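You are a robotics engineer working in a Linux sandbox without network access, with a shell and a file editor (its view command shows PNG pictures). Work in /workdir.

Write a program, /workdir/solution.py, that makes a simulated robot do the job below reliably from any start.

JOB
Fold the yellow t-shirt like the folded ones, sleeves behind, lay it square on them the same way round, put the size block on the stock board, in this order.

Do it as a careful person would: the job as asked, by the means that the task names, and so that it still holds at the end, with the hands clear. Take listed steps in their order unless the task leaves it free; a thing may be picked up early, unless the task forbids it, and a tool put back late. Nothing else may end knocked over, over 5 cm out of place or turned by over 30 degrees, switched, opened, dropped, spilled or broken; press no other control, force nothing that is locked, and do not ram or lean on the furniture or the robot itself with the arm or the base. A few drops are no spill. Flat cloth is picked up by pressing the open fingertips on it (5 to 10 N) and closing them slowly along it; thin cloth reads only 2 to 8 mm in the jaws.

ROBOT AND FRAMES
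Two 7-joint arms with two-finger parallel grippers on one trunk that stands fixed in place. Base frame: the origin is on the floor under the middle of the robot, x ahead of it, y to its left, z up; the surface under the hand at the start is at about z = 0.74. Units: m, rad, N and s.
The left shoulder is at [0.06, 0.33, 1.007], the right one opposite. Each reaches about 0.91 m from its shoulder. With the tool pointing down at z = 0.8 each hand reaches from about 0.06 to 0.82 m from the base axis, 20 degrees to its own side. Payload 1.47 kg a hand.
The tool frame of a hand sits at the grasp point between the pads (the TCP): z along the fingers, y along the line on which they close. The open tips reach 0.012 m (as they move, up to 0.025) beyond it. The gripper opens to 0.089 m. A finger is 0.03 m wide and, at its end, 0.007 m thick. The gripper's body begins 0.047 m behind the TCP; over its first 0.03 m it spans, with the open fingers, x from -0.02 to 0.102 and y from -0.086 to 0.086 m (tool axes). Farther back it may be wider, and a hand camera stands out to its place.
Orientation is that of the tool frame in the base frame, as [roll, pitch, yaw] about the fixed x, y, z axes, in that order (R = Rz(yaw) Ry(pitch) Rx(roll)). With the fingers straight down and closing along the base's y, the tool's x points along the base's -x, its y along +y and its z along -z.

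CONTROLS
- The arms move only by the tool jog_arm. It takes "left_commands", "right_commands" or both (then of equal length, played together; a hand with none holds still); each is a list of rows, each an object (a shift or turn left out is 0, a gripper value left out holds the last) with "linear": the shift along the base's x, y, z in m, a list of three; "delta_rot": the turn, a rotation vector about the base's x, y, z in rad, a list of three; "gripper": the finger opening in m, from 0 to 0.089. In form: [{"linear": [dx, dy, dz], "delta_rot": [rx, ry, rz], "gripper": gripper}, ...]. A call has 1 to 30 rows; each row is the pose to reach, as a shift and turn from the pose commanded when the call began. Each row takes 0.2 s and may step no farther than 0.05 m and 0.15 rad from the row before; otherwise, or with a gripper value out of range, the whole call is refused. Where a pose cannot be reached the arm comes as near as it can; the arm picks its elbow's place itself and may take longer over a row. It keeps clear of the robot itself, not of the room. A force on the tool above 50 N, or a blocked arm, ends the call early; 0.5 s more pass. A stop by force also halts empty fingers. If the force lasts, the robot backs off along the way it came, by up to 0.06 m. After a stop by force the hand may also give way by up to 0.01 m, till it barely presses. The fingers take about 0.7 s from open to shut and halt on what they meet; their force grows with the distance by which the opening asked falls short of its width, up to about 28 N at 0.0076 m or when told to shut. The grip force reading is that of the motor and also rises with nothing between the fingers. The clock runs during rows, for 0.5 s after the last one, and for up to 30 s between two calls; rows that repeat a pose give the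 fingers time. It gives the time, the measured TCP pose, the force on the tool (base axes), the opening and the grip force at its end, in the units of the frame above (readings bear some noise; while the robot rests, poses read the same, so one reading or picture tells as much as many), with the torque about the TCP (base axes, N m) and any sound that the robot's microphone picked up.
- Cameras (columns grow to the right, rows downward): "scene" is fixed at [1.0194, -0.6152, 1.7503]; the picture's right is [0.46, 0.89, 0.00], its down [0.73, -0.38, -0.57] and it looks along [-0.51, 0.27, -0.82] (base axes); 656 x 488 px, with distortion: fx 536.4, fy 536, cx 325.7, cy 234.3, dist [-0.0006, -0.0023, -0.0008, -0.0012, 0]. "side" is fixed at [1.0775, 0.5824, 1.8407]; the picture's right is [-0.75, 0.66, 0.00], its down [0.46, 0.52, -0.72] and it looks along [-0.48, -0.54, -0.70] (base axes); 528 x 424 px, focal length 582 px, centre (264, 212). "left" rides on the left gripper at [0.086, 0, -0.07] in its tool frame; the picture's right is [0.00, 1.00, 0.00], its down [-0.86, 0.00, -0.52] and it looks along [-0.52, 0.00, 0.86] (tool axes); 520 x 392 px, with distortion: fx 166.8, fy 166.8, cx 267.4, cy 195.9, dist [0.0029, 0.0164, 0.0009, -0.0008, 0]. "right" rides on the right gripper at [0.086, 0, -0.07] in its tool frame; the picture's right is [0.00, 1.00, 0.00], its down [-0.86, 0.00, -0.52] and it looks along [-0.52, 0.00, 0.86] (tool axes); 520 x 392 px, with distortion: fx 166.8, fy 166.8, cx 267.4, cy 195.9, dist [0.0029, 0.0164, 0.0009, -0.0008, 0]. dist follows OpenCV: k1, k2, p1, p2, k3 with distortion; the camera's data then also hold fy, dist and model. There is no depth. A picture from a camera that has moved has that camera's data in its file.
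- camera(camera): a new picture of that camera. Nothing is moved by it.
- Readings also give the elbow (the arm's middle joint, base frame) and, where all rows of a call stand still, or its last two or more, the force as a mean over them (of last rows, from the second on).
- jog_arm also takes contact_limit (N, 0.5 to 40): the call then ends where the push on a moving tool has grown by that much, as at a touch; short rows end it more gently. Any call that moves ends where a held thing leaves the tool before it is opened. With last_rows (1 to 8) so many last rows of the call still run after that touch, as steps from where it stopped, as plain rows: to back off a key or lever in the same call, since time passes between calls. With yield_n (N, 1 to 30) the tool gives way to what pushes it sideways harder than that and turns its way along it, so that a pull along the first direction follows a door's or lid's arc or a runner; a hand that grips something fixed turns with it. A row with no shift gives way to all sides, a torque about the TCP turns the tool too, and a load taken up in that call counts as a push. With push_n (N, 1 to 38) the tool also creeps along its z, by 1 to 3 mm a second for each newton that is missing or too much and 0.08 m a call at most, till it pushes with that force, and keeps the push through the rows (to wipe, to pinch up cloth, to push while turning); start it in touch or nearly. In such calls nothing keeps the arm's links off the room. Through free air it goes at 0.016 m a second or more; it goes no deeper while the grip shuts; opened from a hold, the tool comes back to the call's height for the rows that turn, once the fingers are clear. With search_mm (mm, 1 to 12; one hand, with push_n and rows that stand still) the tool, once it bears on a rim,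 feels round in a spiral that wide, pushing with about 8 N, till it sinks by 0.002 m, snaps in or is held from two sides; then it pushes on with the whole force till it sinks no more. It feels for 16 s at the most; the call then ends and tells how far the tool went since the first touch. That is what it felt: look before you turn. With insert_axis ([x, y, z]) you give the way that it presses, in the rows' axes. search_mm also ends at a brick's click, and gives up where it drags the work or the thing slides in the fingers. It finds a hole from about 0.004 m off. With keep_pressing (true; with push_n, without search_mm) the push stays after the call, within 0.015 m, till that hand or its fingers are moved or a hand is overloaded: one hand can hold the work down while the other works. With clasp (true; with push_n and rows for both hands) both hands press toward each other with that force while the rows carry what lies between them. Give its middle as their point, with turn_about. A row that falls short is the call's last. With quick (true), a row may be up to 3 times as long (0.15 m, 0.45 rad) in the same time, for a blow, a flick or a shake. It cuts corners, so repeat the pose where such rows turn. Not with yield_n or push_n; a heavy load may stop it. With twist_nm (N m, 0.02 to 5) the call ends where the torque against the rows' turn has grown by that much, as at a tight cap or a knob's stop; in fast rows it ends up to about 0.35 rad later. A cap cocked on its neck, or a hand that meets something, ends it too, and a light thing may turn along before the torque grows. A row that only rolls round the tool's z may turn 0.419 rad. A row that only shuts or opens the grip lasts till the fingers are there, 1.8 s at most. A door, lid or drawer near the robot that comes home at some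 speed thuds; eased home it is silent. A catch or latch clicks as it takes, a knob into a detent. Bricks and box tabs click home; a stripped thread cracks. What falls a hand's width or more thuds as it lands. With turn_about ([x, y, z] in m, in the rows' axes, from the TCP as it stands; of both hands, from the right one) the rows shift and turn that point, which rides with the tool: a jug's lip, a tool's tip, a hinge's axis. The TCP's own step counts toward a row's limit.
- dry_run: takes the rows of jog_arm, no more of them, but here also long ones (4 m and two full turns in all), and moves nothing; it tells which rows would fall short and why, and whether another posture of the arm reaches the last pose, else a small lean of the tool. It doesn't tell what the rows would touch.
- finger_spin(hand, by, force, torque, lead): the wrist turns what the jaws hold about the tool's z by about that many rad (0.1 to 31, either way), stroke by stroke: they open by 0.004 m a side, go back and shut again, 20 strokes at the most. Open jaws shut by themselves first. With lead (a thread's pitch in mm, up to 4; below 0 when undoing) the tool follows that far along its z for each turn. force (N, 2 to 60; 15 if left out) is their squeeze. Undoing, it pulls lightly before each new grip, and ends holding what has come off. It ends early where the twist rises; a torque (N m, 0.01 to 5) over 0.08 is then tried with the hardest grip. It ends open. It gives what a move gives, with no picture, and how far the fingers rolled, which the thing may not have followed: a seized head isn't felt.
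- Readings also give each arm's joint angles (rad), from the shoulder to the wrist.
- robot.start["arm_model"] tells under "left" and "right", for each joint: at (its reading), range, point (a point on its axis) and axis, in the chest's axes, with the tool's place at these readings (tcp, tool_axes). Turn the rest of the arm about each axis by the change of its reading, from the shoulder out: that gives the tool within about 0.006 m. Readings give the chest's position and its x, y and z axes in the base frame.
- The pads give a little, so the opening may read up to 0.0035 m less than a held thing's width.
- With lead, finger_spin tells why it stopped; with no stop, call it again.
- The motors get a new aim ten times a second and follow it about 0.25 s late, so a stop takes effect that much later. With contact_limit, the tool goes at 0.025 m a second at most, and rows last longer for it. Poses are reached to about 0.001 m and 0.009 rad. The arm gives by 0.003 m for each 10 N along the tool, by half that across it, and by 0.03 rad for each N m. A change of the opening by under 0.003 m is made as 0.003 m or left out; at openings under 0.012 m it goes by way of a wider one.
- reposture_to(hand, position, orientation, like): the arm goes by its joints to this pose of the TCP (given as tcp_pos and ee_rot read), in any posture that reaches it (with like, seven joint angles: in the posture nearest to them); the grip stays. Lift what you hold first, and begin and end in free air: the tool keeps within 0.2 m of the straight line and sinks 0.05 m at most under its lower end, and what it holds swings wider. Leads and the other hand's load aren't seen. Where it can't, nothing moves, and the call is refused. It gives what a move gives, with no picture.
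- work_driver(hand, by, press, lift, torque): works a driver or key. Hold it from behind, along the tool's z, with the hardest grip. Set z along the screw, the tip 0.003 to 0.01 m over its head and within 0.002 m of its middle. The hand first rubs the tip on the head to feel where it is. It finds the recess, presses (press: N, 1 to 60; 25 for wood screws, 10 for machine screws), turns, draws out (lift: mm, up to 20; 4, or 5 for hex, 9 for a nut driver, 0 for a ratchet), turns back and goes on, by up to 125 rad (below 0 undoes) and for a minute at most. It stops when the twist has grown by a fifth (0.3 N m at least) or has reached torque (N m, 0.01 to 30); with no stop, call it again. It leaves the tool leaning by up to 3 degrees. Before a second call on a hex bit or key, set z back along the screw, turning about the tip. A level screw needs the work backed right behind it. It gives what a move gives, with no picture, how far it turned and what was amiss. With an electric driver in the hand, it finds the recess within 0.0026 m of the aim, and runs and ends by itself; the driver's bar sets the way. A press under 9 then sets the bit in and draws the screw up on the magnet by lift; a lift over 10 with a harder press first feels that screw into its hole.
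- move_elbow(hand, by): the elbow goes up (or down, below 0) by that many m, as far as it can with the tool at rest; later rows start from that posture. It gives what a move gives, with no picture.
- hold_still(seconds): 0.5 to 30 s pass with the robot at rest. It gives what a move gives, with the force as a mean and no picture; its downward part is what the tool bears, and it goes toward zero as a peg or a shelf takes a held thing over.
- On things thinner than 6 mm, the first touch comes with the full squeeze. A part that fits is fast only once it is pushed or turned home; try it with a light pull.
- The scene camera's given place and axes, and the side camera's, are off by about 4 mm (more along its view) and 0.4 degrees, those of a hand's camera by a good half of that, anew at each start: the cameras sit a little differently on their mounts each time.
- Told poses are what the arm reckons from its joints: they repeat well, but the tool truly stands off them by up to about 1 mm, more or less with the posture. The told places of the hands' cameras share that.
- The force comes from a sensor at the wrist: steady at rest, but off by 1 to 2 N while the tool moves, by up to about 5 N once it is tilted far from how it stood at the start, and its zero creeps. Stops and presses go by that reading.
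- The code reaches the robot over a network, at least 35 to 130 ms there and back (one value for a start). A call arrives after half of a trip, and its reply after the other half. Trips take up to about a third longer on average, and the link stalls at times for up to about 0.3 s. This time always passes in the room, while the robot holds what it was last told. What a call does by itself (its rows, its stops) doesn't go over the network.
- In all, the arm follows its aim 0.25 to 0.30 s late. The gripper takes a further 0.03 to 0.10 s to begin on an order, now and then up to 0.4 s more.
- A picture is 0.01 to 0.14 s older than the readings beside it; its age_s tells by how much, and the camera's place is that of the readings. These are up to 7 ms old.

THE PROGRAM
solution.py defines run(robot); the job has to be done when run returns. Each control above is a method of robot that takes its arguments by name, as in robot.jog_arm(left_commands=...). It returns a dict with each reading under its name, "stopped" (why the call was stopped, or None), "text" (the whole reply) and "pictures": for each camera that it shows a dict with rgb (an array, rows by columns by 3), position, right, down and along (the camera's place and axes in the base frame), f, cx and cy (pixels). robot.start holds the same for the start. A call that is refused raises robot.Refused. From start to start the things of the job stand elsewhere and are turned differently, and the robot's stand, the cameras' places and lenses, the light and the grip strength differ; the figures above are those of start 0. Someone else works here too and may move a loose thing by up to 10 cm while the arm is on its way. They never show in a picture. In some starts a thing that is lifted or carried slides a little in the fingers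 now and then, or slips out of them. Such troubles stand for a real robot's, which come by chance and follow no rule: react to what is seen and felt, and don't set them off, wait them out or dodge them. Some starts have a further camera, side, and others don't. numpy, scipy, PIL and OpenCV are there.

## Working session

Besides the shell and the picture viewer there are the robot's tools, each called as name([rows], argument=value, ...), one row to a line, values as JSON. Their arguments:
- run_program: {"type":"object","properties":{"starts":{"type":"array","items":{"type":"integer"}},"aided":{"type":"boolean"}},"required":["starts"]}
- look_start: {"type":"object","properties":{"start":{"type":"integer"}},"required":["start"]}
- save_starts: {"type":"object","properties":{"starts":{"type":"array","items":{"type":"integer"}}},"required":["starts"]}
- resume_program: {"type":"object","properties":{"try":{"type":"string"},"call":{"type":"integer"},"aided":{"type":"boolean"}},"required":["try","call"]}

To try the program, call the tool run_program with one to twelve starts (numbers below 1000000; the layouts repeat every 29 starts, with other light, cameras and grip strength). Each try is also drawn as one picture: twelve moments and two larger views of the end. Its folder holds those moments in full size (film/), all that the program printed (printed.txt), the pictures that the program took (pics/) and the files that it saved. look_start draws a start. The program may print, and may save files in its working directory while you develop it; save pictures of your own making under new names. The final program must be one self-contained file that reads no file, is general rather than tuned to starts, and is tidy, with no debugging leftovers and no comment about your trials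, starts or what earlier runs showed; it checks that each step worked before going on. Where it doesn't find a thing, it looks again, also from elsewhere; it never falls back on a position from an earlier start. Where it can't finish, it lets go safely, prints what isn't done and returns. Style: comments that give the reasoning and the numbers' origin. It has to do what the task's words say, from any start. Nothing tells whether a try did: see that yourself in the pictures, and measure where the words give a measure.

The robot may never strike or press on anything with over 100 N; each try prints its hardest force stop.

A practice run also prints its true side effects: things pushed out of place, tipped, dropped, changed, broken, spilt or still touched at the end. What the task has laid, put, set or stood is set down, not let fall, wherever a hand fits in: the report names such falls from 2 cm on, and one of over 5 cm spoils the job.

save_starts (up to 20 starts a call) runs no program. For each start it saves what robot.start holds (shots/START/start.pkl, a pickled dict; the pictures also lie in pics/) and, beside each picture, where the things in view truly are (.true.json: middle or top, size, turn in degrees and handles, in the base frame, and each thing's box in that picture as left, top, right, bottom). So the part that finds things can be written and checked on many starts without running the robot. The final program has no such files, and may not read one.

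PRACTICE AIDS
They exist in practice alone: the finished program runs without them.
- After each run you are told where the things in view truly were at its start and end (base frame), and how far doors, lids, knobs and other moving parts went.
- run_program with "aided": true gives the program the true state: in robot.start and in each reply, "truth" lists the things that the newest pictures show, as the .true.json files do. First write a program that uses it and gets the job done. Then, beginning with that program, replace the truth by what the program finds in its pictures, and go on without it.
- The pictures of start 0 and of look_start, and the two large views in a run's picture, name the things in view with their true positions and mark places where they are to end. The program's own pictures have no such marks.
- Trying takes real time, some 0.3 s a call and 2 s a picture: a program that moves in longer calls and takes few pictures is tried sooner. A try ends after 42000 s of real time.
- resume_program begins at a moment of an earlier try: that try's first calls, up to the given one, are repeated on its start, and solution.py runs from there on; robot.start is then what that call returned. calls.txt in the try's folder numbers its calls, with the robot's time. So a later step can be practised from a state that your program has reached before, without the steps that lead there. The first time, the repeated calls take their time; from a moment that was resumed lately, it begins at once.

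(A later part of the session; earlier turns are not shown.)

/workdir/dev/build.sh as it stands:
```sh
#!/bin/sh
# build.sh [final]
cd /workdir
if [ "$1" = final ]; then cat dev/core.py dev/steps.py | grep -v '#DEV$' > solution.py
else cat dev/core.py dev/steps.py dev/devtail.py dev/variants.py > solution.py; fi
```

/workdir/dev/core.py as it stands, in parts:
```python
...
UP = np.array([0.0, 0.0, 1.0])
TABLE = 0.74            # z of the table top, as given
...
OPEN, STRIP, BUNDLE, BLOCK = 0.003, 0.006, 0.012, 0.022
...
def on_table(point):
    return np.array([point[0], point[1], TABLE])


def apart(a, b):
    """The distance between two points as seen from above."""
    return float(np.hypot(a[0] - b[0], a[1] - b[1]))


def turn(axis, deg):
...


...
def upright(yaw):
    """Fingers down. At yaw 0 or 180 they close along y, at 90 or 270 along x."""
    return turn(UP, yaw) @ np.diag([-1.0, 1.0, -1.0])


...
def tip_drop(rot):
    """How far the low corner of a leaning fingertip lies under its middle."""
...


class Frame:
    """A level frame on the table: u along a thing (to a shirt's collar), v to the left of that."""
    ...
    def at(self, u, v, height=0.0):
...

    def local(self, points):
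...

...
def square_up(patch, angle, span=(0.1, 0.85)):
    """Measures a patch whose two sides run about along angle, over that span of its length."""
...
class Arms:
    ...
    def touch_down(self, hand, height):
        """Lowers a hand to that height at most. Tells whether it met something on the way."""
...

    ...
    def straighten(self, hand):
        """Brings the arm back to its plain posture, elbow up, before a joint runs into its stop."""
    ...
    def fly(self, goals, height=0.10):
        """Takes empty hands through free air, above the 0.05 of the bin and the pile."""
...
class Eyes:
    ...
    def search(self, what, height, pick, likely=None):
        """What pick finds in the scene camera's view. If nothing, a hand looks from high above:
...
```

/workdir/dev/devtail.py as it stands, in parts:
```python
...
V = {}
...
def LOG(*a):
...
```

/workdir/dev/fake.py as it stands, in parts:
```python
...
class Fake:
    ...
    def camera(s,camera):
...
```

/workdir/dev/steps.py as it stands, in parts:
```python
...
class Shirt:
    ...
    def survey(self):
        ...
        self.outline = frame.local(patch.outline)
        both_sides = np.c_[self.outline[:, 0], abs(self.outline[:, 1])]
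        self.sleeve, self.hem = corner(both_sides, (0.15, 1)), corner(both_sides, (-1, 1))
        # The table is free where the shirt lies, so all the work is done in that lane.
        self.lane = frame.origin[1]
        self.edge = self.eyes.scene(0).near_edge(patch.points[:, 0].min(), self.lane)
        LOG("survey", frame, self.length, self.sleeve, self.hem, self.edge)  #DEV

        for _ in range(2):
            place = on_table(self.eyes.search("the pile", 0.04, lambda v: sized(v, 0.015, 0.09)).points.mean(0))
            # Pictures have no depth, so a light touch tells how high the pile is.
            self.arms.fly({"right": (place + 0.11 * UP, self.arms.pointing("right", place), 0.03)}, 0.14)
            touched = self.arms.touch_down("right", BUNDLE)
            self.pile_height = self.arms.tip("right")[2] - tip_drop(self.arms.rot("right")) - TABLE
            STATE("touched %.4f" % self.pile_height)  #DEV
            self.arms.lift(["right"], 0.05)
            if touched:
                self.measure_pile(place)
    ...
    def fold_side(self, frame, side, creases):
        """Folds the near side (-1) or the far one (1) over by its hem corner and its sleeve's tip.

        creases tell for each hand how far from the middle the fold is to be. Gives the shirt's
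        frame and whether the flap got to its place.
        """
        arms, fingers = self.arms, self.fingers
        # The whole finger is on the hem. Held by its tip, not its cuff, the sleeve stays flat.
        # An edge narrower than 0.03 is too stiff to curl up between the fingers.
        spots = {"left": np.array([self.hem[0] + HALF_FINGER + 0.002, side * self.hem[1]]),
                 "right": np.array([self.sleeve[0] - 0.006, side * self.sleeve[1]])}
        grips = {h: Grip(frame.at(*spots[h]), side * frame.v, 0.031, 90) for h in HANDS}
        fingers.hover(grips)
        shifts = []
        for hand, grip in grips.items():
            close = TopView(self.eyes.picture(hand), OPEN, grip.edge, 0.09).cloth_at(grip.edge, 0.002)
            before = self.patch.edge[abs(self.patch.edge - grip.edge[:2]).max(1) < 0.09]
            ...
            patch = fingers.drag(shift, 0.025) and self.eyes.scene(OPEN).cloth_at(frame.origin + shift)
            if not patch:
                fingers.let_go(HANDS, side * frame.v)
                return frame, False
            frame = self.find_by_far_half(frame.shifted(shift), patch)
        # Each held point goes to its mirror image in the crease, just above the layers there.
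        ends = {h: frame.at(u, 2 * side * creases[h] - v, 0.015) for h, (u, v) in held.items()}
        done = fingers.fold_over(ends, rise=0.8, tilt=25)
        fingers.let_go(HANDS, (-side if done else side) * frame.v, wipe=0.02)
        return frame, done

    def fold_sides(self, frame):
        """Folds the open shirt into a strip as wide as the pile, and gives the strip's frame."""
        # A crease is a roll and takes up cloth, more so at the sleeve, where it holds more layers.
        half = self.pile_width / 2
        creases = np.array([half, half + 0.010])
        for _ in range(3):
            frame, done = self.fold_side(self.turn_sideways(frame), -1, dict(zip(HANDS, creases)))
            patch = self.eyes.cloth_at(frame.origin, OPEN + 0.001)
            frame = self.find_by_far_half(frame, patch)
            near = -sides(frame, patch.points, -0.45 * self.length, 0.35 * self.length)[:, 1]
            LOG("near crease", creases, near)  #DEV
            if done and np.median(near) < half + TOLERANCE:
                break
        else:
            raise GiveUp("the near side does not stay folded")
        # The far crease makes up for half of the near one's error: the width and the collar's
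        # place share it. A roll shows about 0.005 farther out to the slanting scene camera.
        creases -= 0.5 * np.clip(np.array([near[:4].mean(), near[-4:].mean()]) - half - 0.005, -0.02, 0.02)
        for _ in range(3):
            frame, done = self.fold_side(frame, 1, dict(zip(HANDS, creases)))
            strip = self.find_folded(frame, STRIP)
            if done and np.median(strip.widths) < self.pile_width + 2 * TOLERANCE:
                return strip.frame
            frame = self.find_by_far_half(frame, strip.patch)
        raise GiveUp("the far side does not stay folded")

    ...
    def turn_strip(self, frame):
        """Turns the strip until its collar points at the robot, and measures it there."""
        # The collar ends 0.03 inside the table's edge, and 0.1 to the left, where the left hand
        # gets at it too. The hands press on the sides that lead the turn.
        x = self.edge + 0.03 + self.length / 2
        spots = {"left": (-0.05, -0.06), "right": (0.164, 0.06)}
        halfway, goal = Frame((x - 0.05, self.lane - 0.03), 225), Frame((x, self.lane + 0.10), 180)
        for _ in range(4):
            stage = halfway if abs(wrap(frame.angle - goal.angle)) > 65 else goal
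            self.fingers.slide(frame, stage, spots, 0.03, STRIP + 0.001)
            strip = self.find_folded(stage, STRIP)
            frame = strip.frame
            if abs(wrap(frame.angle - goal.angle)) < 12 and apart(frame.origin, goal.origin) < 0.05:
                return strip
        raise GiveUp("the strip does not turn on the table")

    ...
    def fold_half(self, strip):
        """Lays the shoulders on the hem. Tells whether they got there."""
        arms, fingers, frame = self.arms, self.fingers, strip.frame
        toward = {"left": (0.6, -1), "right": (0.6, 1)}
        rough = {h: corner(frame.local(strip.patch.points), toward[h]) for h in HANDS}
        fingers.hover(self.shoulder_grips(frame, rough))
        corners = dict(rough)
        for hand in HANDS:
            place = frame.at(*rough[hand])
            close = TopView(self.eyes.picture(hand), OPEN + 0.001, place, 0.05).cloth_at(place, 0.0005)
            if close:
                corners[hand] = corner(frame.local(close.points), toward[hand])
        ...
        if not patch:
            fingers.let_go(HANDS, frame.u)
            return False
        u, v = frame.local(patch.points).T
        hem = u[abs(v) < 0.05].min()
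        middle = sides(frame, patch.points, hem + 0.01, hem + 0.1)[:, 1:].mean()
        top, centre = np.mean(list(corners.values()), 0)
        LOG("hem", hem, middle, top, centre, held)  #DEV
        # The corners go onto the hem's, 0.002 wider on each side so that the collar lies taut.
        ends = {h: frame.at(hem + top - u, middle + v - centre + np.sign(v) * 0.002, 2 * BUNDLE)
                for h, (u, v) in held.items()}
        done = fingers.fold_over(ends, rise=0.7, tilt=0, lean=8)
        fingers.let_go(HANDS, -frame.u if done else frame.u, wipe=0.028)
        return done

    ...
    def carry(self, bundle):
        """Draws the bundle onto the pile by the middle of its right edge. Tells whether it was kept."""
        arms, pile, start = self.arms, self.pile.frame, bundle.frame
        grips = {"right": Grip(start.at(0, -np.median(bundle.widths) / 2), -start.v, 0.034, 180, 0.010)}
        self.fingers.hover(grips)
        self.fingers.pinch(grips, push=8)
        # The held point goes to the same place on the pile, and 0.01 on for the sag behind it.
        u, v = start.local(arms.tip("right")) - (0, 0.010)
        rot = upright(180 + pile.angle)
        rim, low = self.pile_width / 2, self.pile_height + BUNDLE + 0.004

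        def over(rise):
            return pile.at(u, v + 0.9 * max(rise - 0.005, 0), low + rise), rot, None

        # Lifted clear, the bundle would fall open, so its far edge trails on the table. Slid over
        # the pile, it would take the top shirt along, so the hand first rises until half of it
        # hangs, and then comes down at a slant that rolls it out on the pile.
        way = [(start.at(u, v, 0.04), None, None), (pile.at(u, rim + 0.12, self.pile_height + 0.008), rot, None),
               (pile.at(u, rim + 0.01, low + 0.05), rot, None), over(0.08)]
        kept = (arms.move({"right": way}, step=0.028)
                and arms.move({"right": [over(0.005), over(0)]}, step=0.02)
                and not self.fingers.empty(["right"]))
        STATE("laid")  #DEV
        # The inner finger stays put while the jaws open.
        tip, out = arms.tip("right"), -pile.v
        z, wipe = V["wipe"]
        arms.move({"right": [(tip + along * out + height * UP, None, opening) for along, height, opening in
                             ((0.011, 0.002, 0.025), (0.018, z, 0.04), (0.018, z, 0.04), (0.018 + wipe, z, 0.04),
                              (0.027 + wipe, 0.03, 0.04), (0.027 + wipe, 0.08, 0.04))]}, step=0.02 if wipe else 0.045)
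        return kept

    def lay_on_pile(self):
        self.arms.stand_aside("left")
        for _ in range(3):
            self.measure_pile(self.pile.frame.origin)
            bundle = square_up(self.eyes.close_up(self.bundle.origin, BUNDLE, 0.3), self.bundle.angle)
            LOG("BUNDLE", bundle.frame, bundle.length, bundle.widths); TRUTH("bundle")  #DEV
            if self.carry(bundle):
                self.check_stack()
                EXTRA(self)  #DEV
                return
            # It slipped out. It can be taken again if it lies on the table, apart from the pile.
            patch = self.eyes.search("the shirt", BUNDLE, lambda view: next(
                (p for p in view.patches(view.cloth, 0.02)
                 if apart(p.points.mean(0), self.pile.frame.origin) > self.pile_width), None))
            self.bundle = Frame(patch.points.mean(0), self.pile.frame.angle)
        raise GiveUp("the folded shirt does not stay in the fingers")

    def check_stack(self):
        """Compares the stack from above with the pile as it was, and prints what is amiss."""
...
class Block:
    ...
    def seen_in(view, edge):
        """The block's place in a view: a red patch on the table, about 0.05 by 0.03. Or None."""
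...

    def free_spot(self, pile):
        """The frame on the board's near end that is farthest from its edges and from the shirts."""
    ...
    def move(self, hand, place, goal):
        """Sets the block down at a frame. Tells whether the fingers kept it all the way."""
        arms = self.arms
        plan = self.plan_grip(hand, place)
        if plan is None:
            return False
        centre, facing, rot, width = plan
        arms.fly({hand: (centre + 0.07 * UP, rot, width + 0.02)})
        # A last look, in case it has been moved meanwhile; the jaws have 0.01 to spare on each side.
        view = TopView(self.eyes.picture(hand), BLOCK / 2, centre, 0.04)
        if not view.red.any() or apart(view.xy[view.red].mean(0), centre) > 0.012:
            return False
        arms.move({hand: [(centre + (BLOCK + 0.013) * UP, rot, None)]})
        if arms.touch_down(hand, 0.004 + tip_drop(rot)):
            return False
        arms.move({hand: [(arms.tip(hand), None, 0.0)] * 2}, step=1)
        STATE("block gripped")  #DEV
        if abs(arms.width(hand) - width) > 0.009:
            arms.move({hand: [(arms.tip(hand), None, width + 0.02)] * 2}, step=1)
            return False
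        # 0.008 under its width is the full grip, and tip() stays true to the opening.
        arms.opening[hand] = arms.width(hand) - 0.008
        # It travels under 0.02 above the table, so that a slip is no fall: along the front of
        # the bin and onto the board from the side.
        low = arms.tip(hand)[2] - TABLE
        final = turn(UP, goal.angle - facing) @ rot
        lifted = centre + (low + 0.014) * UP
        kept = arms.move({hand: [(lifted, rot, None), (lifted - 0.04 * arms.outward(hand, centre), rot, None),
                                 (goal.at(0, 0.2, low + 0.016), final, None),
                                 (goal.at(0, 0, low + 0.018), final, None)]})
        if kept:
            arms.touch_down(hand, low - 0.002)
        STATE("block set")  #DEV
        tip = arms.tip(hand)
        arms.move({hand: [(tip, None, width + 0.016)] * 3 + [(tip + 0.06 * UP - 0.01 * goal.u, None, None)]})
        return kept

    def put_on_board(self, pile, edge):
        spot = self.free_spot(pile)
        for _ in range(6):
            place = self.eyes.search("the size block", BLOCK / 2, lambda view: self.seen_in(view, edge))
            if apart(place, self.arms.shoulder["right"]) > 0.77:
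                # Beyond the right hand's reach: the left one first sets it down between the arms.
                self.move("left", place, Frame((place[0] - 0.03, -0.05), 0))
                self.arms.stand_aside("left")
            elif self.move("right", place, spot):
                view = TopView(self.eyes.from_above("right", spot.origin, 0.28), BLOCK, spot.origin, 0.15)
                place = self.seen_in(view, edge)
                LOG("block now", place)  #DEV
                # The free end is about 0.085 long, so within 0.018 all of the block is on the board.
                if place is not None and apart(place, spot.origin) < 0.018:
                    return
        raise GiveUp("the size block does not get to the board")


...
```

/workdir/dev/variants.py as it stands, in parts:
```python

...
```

```bash
cd /workdir; python3 - <<'E'
s=open('dev/steps.py').read()
def rep(a,b):
    global s
    assert s.count(a)==1,(s.count(a),a)
    s=s.replace(a,b)

rep('''        for _ in range(2):
            place = on_table(self.eyes.search("the pile"''','''        self.arms.straighten("right")
        for _ in range(2):
            place = on_table(self.eyes.search("the pile"''')
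rep('''(-side if done else side) * frame.v, wipe=0.02)''','''(-side if done else side) * frame.v, wipe=V["side_wipe"])''')
rep('''        creases = np.array([half, half + 0.010])''','''        creases = half + np.array([-0.002, 0.014])''')
rep('''        # The far crease makes up for half of the near one's error: the width and the collar's
        # place share it. A roll shows about 0.005 farther out to the slanting scene camera.
        creases -= 0.5 * np.clip(np.array([near[:4].mean(), near[-4:].mean()]) - half - 0.005, -0.02, 0.02)''',
'''        # The far crease makes up for half of the near one's error: the width and the collar's
        # place share it. A roll shows about 0.005 farther out to the slanting scene camera, and
        # the shoulders' half, which arches on top of the bundle, needs 0.008 more than the hem's.
        wanted = half + np.array([0.003, 0.011])
        creases -= 0.5 * np.clip([near[:4].mean(), near[-4:].mean()] - wanted, -0.02, 0.02)''')
rep('''        # The collar ends 0.03 inside the table's edge, and 0.1 to the left, where the left hand
        # gets at it too. The hands press on the sides that lead the turn.
        x = self.edge + 0.03 + self.length / 2
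        spots = {"left": (-0.05, -0.06), "right": (0.164, 0.06)}
        halfway, goal = Frame((x - 0.05, self.lane - 0.03), 225), Frame((x, self.lane + 0.10), 180)
''','''        # The collar ends 0.03 inside the table's edge, and 0.1 to the left, where the left hand
        # gets at it too.
        x = self.edge + 0.03 + self.length / 2
        halfway, goal = Frame((x - V["back"], self.lane - 0.03), 225), Frame((x, self.lane + 0.10), 180)
        # Each hand presses on the flaps on its own side, the right one near the collar. The strip
        # kinks beyond the left one, so that goes as near to the hem as the arm reaches well.
        u0, v = V["spot"]
        u = next((u for u in np.arange(u0, -0.05, 0.01)
                  if all(apart(f.at(u, v), self.arms.shoulder["left"]) < 0.8 for f in (halfway, goal))), -0.05)
        spots = {"left": (u, v), "right": (0.164, 0.06)}
        LOG("strip spots", spots)  #DEV
''')
rep('''        # The corners go onto the hem's, 0.002 wider on each side so that the collar lies taut.
        ends = {h: frame.at(hem + top - u, middle + v - centre + np.sign(v) * 0.002, 2 * BUNDLE)
''','''        # The corners go onto the hem's, 0.002 wider on each side so that the collar lies taut, and
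        # 0.003 to the left, as the pull onto the pile draws the top half that much to the right.
        ends = {h: frame.at(hem + top - u, middle + v - centre + np.sign(v) * V["spread"] - 0.003, 2 * BUNDLE)
''')
rep('''        arms, fingers, frame = self.arms, self.fingers, strip.frame
''','''        arms, fingers = self.arms, self.fingers
        frame = square_up(strip.patch, strip.frame.angle, (0.45, 0.9)).frame
''')
rep('''        # The held point goes to the same place on the pile, and 0.01 on for the sag behind it.
        u, v = start.local(arms.tip("right")) - (0, 0.010)''','''        # The held point goes to the same place on the pile, and 0.004 on for the sag behind it.
        u, v = start.local(arms.tip("right")) - (0, 0.004)''')
rep('''        # The inner finger stays put while the jaws open.
        tip, out = arms.tip("right"), -pile.v
        z, wipe = V["wipe"]
        arms.move({"right": [(tip + along * out + height * UP, None, opening) for along, height, opening in
                             ((0.011, 0.002, 0.025), (0.018, z, 0.04), (0.018, z, 0.04), (0.018 + wipe, z, 0.04),
                              (0.027 + wipe, 0.03, 0.04), (0.027 + wipe, 0.08, 0.04))]}, step=0.02 if wipe else 0.045)
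        return kept
''','''        # The inner finger stays put while the jaws open: a stroke would shift the top half.
        tip, out = arms.tip("right"), -pile.v
        arms.move({"right": [(tip + along * out + height * UP, None, opening) for along, height, opening in
                             ((0.011, 0.002, 0.025), (0.018, 0.004, 0.04), (0.018, 0.004, 0.04),
                              (0.018, 0.004, 0.04), (0.027, 0.03, 0.04), (0.027, 0.08, 0.04))]})
        return kept

    def pat_down(self, spots):
        """Presses the shirt on the pile flat at spots (u, v), straight down to its own thickness."""
        arms, pile = self.arms, self.pile.frame
        rot = upright(180 + pile.angle)
        way = [(pile.at(u, v, self.pile_height + height), rot, 0.02)
               for u, v in spots for height in (0.05, BUNDLE, BUNDLE, 0.05)]
        arms.fly({"right": way[0]})
        arms.move({"right": way[1:]}, step=0.02)
''')
rep('''                self.check_stack()
                EXTRA(self)  #DEV
''','''                EXTRA(self, 0)  #DEV
                # The pinch leaves the right edge standing up.
                self.pat_down([(u, 0.03 - self.pile_width / 2) for u in (0, 0.045, -0.045)])
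                EXTRA(self, 1)  #DEV
                self.check_stack()
''')
# block
rep('''        """Sets the block down at a frame. Tells whether the fingers kept it all the way."""''',
    '''        """Takes the block and sets it down at a frame. Tells whether the fingers got hold of it."""''')
rep('''        if arms.touch_down(hand, 0.004 + tip_drop(rot)):
            return False
''','''        # A touch above half of its height is the block's top; a lower one is what it lies on.
        low = 0.004 + tip_drop(rot)
        if arms.touch_down(hand, low) and arms.tip(hand)[2] > TABLE + low + BLOCK / 2:
            return False
''')
rep('''        # It travels under 0.02 above the table, so that a slip is no fall: along the front of
        # the bin and onto the board from the side.
''','''        # It is lifted no more than the board's edge needs, and goes along the front of the bin and
        # onto the board from the side.
''')
rep('''        arms.move({hand: [(tip, None, width + 0.016)] * 3 + [(tip + 0.06 * UP - 0.01 * goal.u, None, None)]})
        return kept
''','''        arms.move({hand: [(tip, None, width + 0.016)] * 3 + [(tip + 0.06 * UP - 0.01 * goal.u, None, None)]})
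        return True
''')
rep('''        spot = self.free_spot(pile)
        for _ in range(6):
            place = self.eyes.search("the size block", BLOCK / 2, lambda view: self.seen_in(view, edge))
            if apart(place, self.arms.shoulder["right"]) > 0.77:''','''        spot, near_board = self.free_spot(pile), None
        for _ in range(6):
            place, near_board = near_board, None
            if place is None:
                place = self.eyes.search("the size block", BLOCK / 2, lambda view: self.seen_in(view, edge))
            if apart(place, self.arms.shoulder["right"]) > 0.77:''')
rep('''                place = self.seen_in(view, edge)
                LOG("block now", place)  #DEV
                # The free end is about 0.085 long, so within 0.018 all of the block is on the board.
                if place is not None and apart(place, spot.origin) < 0.018:''','''                near_board = self.seen_in(view, edge)
                LOG("block now", near_board)  #DEV
                # The free end is about 0.085 long, so within 0.018 all of the block is on the board.
                if near_board is not None and apart(near_board, spot.origin) < 0.018:''')
open('dev/steps.py','w').write(s)
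open('dev/variants.py','w').write('''
ORDER = [39, 44, 84, 70, 63, 30, 64, 67, 71, 52, 79, 81]
def variants(k):
    far = k % 2 == 0
    V.update(spot=(-0.14, -0.04) if far else (-0.05, -0.06), back=0.0 if far else 0.05, side_wipe=(0.0, 0.02)[k // 2 % 2], spread=(0.002, 0.005)[k // 4 % 2] if k < 8 else (0.005, 0.002, 0.002, 0.005)[k - 8])
def EXTRA(S, stage):
    A, P = S.arms, S.pile.frame
    if stage == 0: S.check_stack(); return
    S.check_stack()
    half = S.pile_width / 2; L = S.pile.length / 2
    S.pat_down([(0.03 - L, v) for v in (0.03 - half, 0, half - 0.03)] + [(0.0, 0.0), (0.0, half - 0.03)])
''')
E
python3 -c "print([x%29 for x in [39, 44, 84, 70, 63, 30, 64, 67, 71, 52, 79, 81]])"
sh dev/build.sh; python3 dev/fake.py 12 9 13 23 10 15 26 20 2>&1 | cut -c1-250; grep -h "strip spots" /tmp/fake/{12,9,13,23,10,15,26,20}/log.txt
```

```text
[10, 15, 26, 12, 5, 1, 6, 9, 13, 23, 21, 23]
== start 12
   FAKE: reposture right [-0.12  0.    0.    1.9   0.    1.2   2.62] [-0.12 -0.15 -0.    2.23  0.    1.07  2.62] 0.0
   FAKE: block left at [ 0.504 -0.669] 0.76
   bin {(15, 'left'): 0.018, (40, 'left'): 0.016, (41, 'left'): 0.018, (65, 'left'): 0.013}
   sim time 176 calls 108 cloth-pile [-0.001 -0.004]
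== start 9
   FAKE: reposture right [-0.46  0.    0.    1.9   0.    1.2   2.62] [-0.46 -0.15 -0.    2.23  0.    1.07  2.62] 0.0
   FAKE: block left at [ 0.453 -0.678] 0.76
   bin {}
   sim time 176 calls 108 cloth-pile [-0.001 -0.008]
== start 13
   FAKE: reposture right [-0.56  0.    0.    1.9   0.    1.2   2.58] [-0.56 -0.15 -0.    2.23  0.    1.07  2.58] 0.0
   FAKE: block left at [ 0.454 -0.667] 0.76
   bin {}
   sim time 176 calls 108 cloth-pile [-0.001 -0.003]
== start 23
   FAKE: reposture right [-0.38  0.    0.    1.9   0.    1.2   2.62] [-0.38 -0.15  0.    2.23  0.    1.07  2.62] 0.0
   FAKE: block left at [ 0.451 -0.683] 0.76
   bin {}
   sim time 178 calls 108 cloth-pile [-0.001 -0.003]
== start 10
   FAKE: reposture right [-0.5   0.    0.    1.9   0.    1.2   2.62] [-0.5  -0.15 -0.    2.23 -0.    1.07  2.62] 0.0
   FAKE: block left at [ 0.401 -0.824] 0.76
   bin {}
   sim time 177 calls 108 cloth-pile [-0.001 -0.001]
== start 15
   FAKE: reposture right [-0.44  0.    0.    1.9   0.    1.2   2.62] [-0.44 -0.15 -0.    2.23  0.    1.07  2.62] 0.0
   FAKE: block left at [ 0.401 -0.796] 0.76
   bin {}
   sim time 176 calls 108 cloth-pile [-0.002  0.   ]
== start 26
   FAKE: reposture right [-0.38  0.    0.    1.9   0.    1.2   2.62] [-0.38 -0.15  0.    2.23  0.    1.07  2.62] 0.0
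   FAKE: call 47 short left 0.002 [ 0.603 -0.308  0.776] [ 0.73  1.5   0.36  0.4   0.02  0.74 -0.69]
   FAKE: block left at [ 0.454 -0.773] 0.76
   bin {}
   sim time 177 calls 108 cloth-pile [ 0.001 -0.004]
== start 20
   FAKE: reposture right [-0.54  0.    0.    1.9   0.    1.2   2.6 ] [-0.54 -0.15  0.    2.23 -0.    1.07  2.6 ] 0.0
   FAKE: block left at [ 0.455 -0.721] 0.76
   bin {}
   sim time 176 calls 108 cloth-pile [-0.002 -0.007]
[44 63s] strip spots {'left': '[-0.05,-0.04]', 'right': '[0.164,0.06]'}
[44 64s] strip spots {'left': '[-0.12,-0.04]', 'right': '[0.164,0.06]'}
[44 64s] strip spots {'left': '[-0.12,-0.04]', 'right': '[0.164,0.06]'}
[44 64s] strip spots {'left': '[-0.12,-0.04]', 'right': '[0.164,0.06]'}
[44 64s] strip spots {'left': '[-0.05,-0.04]', 'right': '[0.164,0.06]'}
[44 64s] strip spots {'left': '[-0.05,-0.04]', 'right': '[0.164,0.06]'}
[44 64s] strip spots {'left': '[-0.05,-0.04]', 'right': '[0.164,0.06]'}
[44 64s] strip spots {'left': '[-0.05,-0.04]', 'right': '[0.164,0.06]'}
```

```bash
cd /workdir; sed -i 's/^ORDER = .*/ORDER = [67, 39, 71, 84, 52, 70, 61, 30, 65, 64, 51, 78]/; s/back=0.0 if far else 0.05/back=0.02 if far else 0.05/' dev/variants.py; sh dev/build.sh; cp dev/core.py dev/core_012.py; cp dev/steps.py dev/steps_012.py; python3 dev/fake.py 3 22 2>&1 | cut -c1-250; grep -h "strip spots" /tmp/fake/{3,22}/log.txt
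```

```text
== start 3
   FAKE: reposture right [-0.42  0.    0.    1.9   0.    1.2   2.62] [-0.42 -0.15  0.    2.23  0.    1.07  2.62] 0.0
   FAKE: block left at [ 0.454 -0.663] 0.76
   bin {}
   sim time 176 calls 108 cloth-pile [ 0.    -0.003]
== start 22
   FAKE: reposture right [-0.47  0.    0.    1.9   0.    1.2   2.62] [-0.47 -0.15 -0.    2.23  0.    1.07  2.62] 0.0
   FAKE: block left at [ 0.451 -0.658] 0.76
   bin {}
   sim time 176 calls 108 cloth-pile [-0.002 -0.008]
[44 64s] strip spots {'left': '[-0.12,-0.04]', 'right': '[0.164,0.06]'}
[44 63s] strip spots {'left': '[-0.12,-0.04]', 'right': '[0.164,0.06]'}
```

run_program(starts=[67,39,71,84,52,70,61,30,65,64,51,78], aided=true)

```text
start 67: the program ran to its end; ended at 192 s after 108 calls; force stops 0; side effects: none; picture: runs/012_start67/film.png
truly, at the start (base frame, m): yellow t-shirt middle [0.619, -0.256, 0.742], its own corners (two of the hem, then the upper outer ends) [[0.816, -0.049, 0.742], [0.878, -0.376, 0.742], [0.554, -0.526, 0.743], [0.459, -0.03, 0.742]], the middle of its top edge [0.42, -0.294, 0.742], 100% lying open; size block middle [0.525, 0.109, 0.751], turned -110.0 degrees; stock board top [0.58, -0.681, 0.745], turned -94.0 degrees; plywood shirt bin middle [0.756, 0.102, 0.765], turned -92.0 degrees; folded yellow t-shirt middle [0.616, -0.682, 0.776], turned -93.0 degrees; stock board middle [0.58, -0.681, 0.742], turned -94.0 degrees; folded yellow t-shirt middle [0.623, -0.689, 0.755], turned -95.0 degrees
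truly, at the end (base frame, m): yellow t-shirt middle [0.611, -0.683, 0.797], its own corners (two of the hem, then the upper outer ends) [[0.709, -0.653, 0.797], [0.707, -0.716, 0.792], [0.641, -0.641, 0.797], [0.631, -0.721, 0.803]], the middle of its top edge [0.718, -0.678, 0.796], 28% lying open; size block middle [0.459, -0.67, 0.756], turned -92.0 degrees; stock board top [0.58, -0.681, 0.745], turned -94.0 degrees

start 39: the program ran to its end; ended at 194 s after 108 calls; force stops 0; side effects: none; picture: runs/012_start39/film.png
truly, at the start (base frame, m): yellow t-shirt middle [0.582, -0.354, 0.742], its own corners (two of the hem, then the upper outer ends) [[0.382, -0.558, 0.742], [0.325, -0.23, 0.742], [0.652, -0.086, 0.743], [0.738, -0.583, 0.742]], the middle of its top edge [0.781, -0.319, 0.742], 100% lying open; size block middle [0.441, 0.012, 0.751], turned -83.0 degrees; stock board top [0.526, -0.807, 0.745], turned -84.0 degrees; plywood shirt bin middle [0.708, 0.049, 0.765], turned -88.0 degrees
truly, at the end (base frame, m): yellow t-shirt middle [0.554, -0.796, 0.798], its own corners (two of the hem, then the upper outer ends) [[0.644, -0.751, 0.797], [0.649, -0.806, 0.796], [0.576, -0.814, 0.791], [0.586, -0.841, 0.8]], the middle of its top edge [0.662, -0.776, 0.789], 27% lying open; size block middle [0.404, -0.822, 0.756], turned -172.0 degrees; stock board top [0.526, -0.807, 0.745], turned -84.0 degrees

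start 71: the program ran to its end; ended at 201 s after 110 calls; force stops 0; side effects: none; picture: runs/012_start71/film.png
truly, at the start (base frame, m): yellow t-shirt middle [0.619, -0.255, 0.742], its own corners (two of the hem, then the upper outer ends) [[0.845, -0.081, 0.742], [0.857, -0.413, 0.742], [0.513, -0.512, 0.743], [0.495, -0.007, 0.742]], the middle of its top edge [0.417, -0.262, 0.742], 100% lying open; size block middle [0.512, 0.136, 0.751], turned -95.0 degrees; stock board top [0.58, -0.665, 0.745], turned -90.0 degrees; folded yellow t-shirt middle [0.616, -0.663, 0.776], turned -89.0 degrees; stock board middle [0.58, -0.665, 0.742], turned -90.0 degrees; folded yellow t-shirt middle [0.623, -0.668, 0.755], turned -91.0 degrees; plywood shirt bin middle [0.753, 0.104, 0.765], turned -95.0 degrees
truly, at the end (base frame, m): yellow t-shirt middle [0.606, -0.669, 0.797], its own corners (two of the hem, then the upper outer ends) [[0.698, -0.619, 0.797], [0.697, -0.71, 0.795], [0.639, -0.627, 0.796], [0.636, -0.711, 0.8]], the middle of its top edge [0.719, -0.659, 0.788], 29% lying open; size block middle [0.457, -0.685, 0.756], turned -179.0 degrees; stock board top [0.58, -0.665, 0.745], turned -90.0 degrees

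start 84: the program ran to its end; ended at 195 s after 109 calls; force stops 0; side effects: none; picture: runs/012_start84/film.png
truly, at the start (base frame, m): yellow t-shirt middle [0.619, -0.355, 0.742], its own corners (two of the hem, then the upper outer ends) [[0.838, -0.172, 0.742], [0.863, -0.504, 0.742], [0.524, -0.616, 0.743], [0.485, -0.112, 0.742]], the middle of its top edge [0.417, -0.371, 0.742], 100% lying open; size block middle [0.509, 0.042, 0.751], turned -86.0 degrees; stock board top [0.58, -0.765, 0.745], turned -90.0 degrees; stock board middle [0.58, -0.765, 0.742], turned -90.0 degrees; folded yellow t-shirt middle [0.616, -0.763, 0.776], turned -89.0 degrees; folded yellow t-shirt middle [0.623, -0.768, 0.755], turned -91.0 degrees; plywood shirt bin middle [0.73, 0.015, 0.765], turned -100.0 degrees
truly, at the end (base frame, m): yellow t-shirt middle [0.613, -0.761, 0.797], its own corners (two of the hem, then the upper outer ends) [[0.708, -0.72, 0.796], [0.703, -0.804, 0.796], [0.644, -0.804, 0.797], [0.637, -0.8, 0.81]], the middle of its top edge [0.724, -0.759, 0.79], 28% lying open; size block middle [0.458, -0.774, 0.756], turned -179.0 degrees; stock board top [0.58, -0.765, 0.745], turned -90.0 degrees

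start 52: the program ran to its end; ended at 198 s after 116 calls; force stops 0; side effects: none; picture: runs/012_start52/film.png
truly, at the start (base frame, m): yellow t-shirt middle [0.619, -0.254, 0.742], its own corners (two of the hem, then the upper outer ends) [[0.88, -0.138, 0.742], [0.812, -0.464, 0.742], [0.455, -0.477, 0.743], [0.558, 0.017, 0.742]], the middle of its top edge [0.421, -0.212, 0.742], 100% lying open; size block middle [0.487, 0.132, 0.751], turned -63.0 degrees; stock board top [0.576, -0.681, 0.745], turned -90.0 degrees; folded yellow t-shirt middle [0.612, -0.68, 0.776], turned -89.0 degrees; stock board middle [0.576, -0.681, 0.742], turned -90.0 degrees; folded yellow t-shirt middle [0.62, -0.684, 0.755], turned -90.0 degrees; plywood shirt bin middle [0.789, 0.107, 0.765], turned -82.0 degrees
truly, at the end (base frame, m): yellow t-shirt middle [0.607, -0.679, 0.797], its own corners (two of the hem, then the upper outer ends) [[0.695, -0.663, 0.802], [0.696, -0.708, 0.796], [0.643, -0.647, 0.797], [0.638, -0.721, 0.801]], the middle of its top edge [0.715, -0.672, 0.789], 27% lying open; size block middle [0.457, -0.684, 0.756], turned -177.0 degrees; stock board top [0.576, -0.682, 0.745], turned -90.0 degrees

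start 70: the program ran to its end; ended at 197 s after 110 calls; force stops 0; side effects: none; picture: runs/012_start70/film.png
truly, at the start (base frame, m): yellow t-shirt middle [0.669, -0.256, 0.742], its own corners (two of the hem, then the upper outer ends) [[0.877, -0.061, 0.742], [0.921, -0.391, 0.742], [0.588, -0.521, 0.743], [0.523, -0.02, 0.742]], the middle of its top edge [0.468, -0.282, 0.742], 100% lying open; size block middle [0.526, 0.132, 0.751], turned -96.0 degrees; stock board top [0.63, -0.665, 0.745], turned -90.0 degrees; folded yellow t-shirt middle [0.666, -0.663, 0.776], turned -89.0 degrees; stock board middle [0.63, -0.665, 0.742], turned -90.0 degrees; folded yellow t-shirt middle [0.673, -0.668, 0.755], turned -91.0 degrees; plywood shirt bin middle [0.773, 0.104, 0.765], turned -76.0 degrees
truly, at the end (base frame, m): yellow t-shirt middle [0.661, -0.664, 0.797], its own corners (two of the hem, then the upper outer ends) [[0.75, -0.644, 0.796], [0.753, -0.702, 0.796], [0.698, -0.629, 0.797], [0.695, -0.706, 0.799]], the middle of its top edge [0.768, -0.663, 0.79], 28% lying open; size block middle [0.511, -0.666, 0.756], turned -88.0 degrees

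start 61: the program ran to its end; ended at 204 s after 114 calls; force stops 0; side effects: none; picture: runs/012_start61/film.png
truly, at the start (base frame, m): yellow t-shirt middle [0.632, -0.255, 0.742], its own corners (two of the hem, then the upper outer ends) [[0.397, -0.418, 0.742], [0.403, -0.085, 0.742], [0.751, -0.005, 0.743], [0.743, -0.509, 0.742]], the middle of its top edge [0.834, -0.258, 0.742], 100% lying open; size block middle [0.517, 0.131, 0.751], turned -114.0 degrees; stock board top [0.58, -0.665, 0.745], turned -90.0 degrees; folded yellow t-shirt middle [0.616, -0.663, 0.776], turned -89.0 degrees; stock board middle [0.58, -0.665, 0.742], turned -90.0 degrees; folded yellow t-shirt middle [0.623, -0.668, 0.755], turned -91.0 degrees; plywood shirt bin middle [0.752, 0.141, 0.765], turned -97.0 degrees
truly, at the end (base frame, m): yellow t-shirt middle [0.608, -0.664, 0.798], its own corners (two of the hem, then the upper outer ends) [[0.696, -0.632, 0.795], [0.702, -0.694, 0.799], [0.625, -0.749, 0.797], [0.643, -0.69, 0.801]], the middle of its top edge [0.714, -0.67, 0.789], 28% lying open; size block middle [0.458, -0.67, 0.756], turned -88.0 degrees; stock board top [0.58, -0.665, 0.745], turned -90.0 degrees

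start 30: the program ran to its end; ended at 195 s after 108 calls; force stops 0; side effects: none; picture: runs/012_start30/film.png
truly, at the start (base frame, m): yellow t-shirt middle [0.669, -0.206, 0.742], its own corners (two of the hem, then the upper outer ends) [[0.866, 0.001, 0.742], [0.928, -0.326, 0.742], [0.604, -0.476, 0.743], [0.509, 0.02, 0.742]], the middle of its top edge [0.47, -0.244, 0.742], 100% lying open; size block middle [0.554, 0.147, 0.751], turned -57.0 degrees; stock board top [0.626, -0.653, 0.745], turned -78.0 degrees
truly, at the end (base frame, m): yellow t-shirt middle [0.652, -0.645, 0.797], its own corners (two of the hem, then the upper outer ends) [[0.731, -0.603, 0.797], [0.737, -0.65, 0.801], [0.682, -0.595, 0.796], [0.692, -0.675, 0.805]], the middle of its top edge [0.757, -0.618, 0.788], 28% lying open; size block middle [0.506, -0.684, 0.756], turned -167.0 degrees

start 65: the program ran to its end; ended at 192 s after 107 calls; force stops 0; side effects: none; picture: runs/012_start65/film.png
truly, at the start (base frame, m): yellow t-shirt middle [0.632, -0.255, 0.742], its own corners (two of the hem, then the upper outer ends) [[0.39, -0.407, 0.742], [0.411, -0.074, 0.742], [0.763, -0.011, 0.743], [0.73, -0.515, 0.742]], the middle of its top edge [0.834, -0.268, 0.742], 100% lying open; size block middle [0.482, 0.118, 0.751], turned -103.0 degrees; stock board top [0.58, -0.665, 0.745], turned -90.0 degrees; folded yellow t-shirt middle [0.616, -0.663, 0.776], turned -89.0 degrees; stock board middle [0.58, -0.665, 0.742], turned -90.0 degrees; folded yellow t-shirt middle [0.623, -0.668, 0.755], turned -91.0 degrees
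truly, at the end (base frame, m): yellow t-shirt middle [0.606, -0.665, 0.798], its own corners (two of the hem, then the upper outer ends) [[0.696, -0.633, 0.801], [0.697, -0.692, 0.796], [0.637, -0.686, 0.791], [0.636, -0.709, 0.804]], the middle of its top edge [0.715, -0.659, 0.79], 27% lying open; size block middle [0.457, -0.665, 0.756], turned -178.0 degrees

start 64: the program ran to its end; ended at 199 s after 108 calls; force stops 0; side effects: none; picture: runs/012_start64/film.png
truly, at the start (base frame, m): yellow t-shirt middle [0.682, -0.204, 0.742], its own corners (two of the hem, then the upper outer ends) [[0.465, -0.39, 0.742], [0.437, -0.058, 0.742], [0.775, 0.057, 0.743], [0.818, -0.446, 0.742]], the middle of its top edge [0.884, -0.187, 0.742], 100% lying open; size block middle [0.561, 0.154, 0.751], turned -84.0 degrees; stock board top [0.63, -0.645, 0.745], turned -77.0 degrees; folded yellow t-shirt middle [0.664, -0.635, 0.776], turned -76.0 degrees; stock board middle [0.63, -0.645, 0.742], turned -77.0 degrees; folded yellow t-shirt middle [0.674, -0.632, 0.755], turned -77.0 degrees; plywood shirt bin middle [0.796, 0.195, 0.765], turned -86.0 degrees
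truly, at the end (base frame, m): yellow t-shirt middle [0.655, -0.636, 0.797], its own corners (two of the hem, then the upper outer ends) [[0.731, -0.596, 0.801], [0.742, -0.641, 0.796], [0.681, -0.586, 0.797], [0.698, -0.676, 0.8]], the middle of its top edge [0.763, -0.605, 0.788], 28% lying open; size block middle [0.507, -0.677, 0.756], turned -165.0 degrees; stock board top [0.63, -0.645, 0.745], turned -77.0 degrees

start 51: the program ran to its end; ended at 183 s after 107 calls; force stops 0; side effects: none; picture: runs/012_start51/film.png
truly, at the start (base frame, m): yellow t-shirt middle [0.632, -0.255, 0.742], its own corners (two of the hem, then the upper outer ends) [[0.394, -0.412, 0.742], [0.407, -0.08, 0.742], [0.757, -0.008, 0.743], [0.737, -0.512, 0.742]], the middle of its top edge [0.834, -0.263, 0.742], 100% lying open; size block middle [0.513, 0.104, 0.751], turned -91.0 degrees; stock board top [0.578, -0.663, 0.745], turned -94.0 degrees
truly, at the end (base frame, m): yellow t-shirt middle [0.602, -0.665, 0.798], its own corners (two of the hem, then the upper outer ends) [[0.69, -0.64, 0.797], [0.692, -0.699, 0.793], [0.636, -0.624, 0.798], [0.63, -0.706, 0.807]], the middle of its top edge [0.71, -0.66, 0.788], 29% lying open; size block middle [0.457, -0.654, 0.756], turned 177.0 degrees; stock board top [0.578, -0.663, 0.745], turned -94.0 degrees

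start 78: the program ran to its end; ended at 193 s after 110 calls; force stops 0; side effects: none; picture: runs/012_start78/film.png
truly, at the start (base frame, m): yellow t-shirt middle [0.619, -0.305, 0.742], its own corners (two of the hem, then the upper outer ends) [[0.845, -0.13, 0.742], [0.857, -0.463, 0.742], [0.514, -0.562, 0.743], [0.495, -0.057, 0.742]], the middle of its top edge [0.417, -0.313, 0.742], 100% lying open; size block middle [0.479, 0.069, 0.751], turned -111.0 degrees; stock board top [0.581, -0.732, 0.745], turned -99.0 degrees; plywood shirt bin middle [0.767, 0.075, 0.765], turned -98.0 degrees
truly, at the end (base frame, m): yellow t-shirt middle [0.608, -0.737, 0.797], its own corners (two of the hem, then the upper outer ends) [[0.705, -0.726, 0.797], [0.689, -0.782, 0.797], [0.656, -0.714, 0.796], [0.632, -0.782, 0.804]], the middle of its top edge [0.713, -0.744, 0.794], 28% lying open; size block middle [0.46, -0.716, 0.756], turned 172.0 degrees
```

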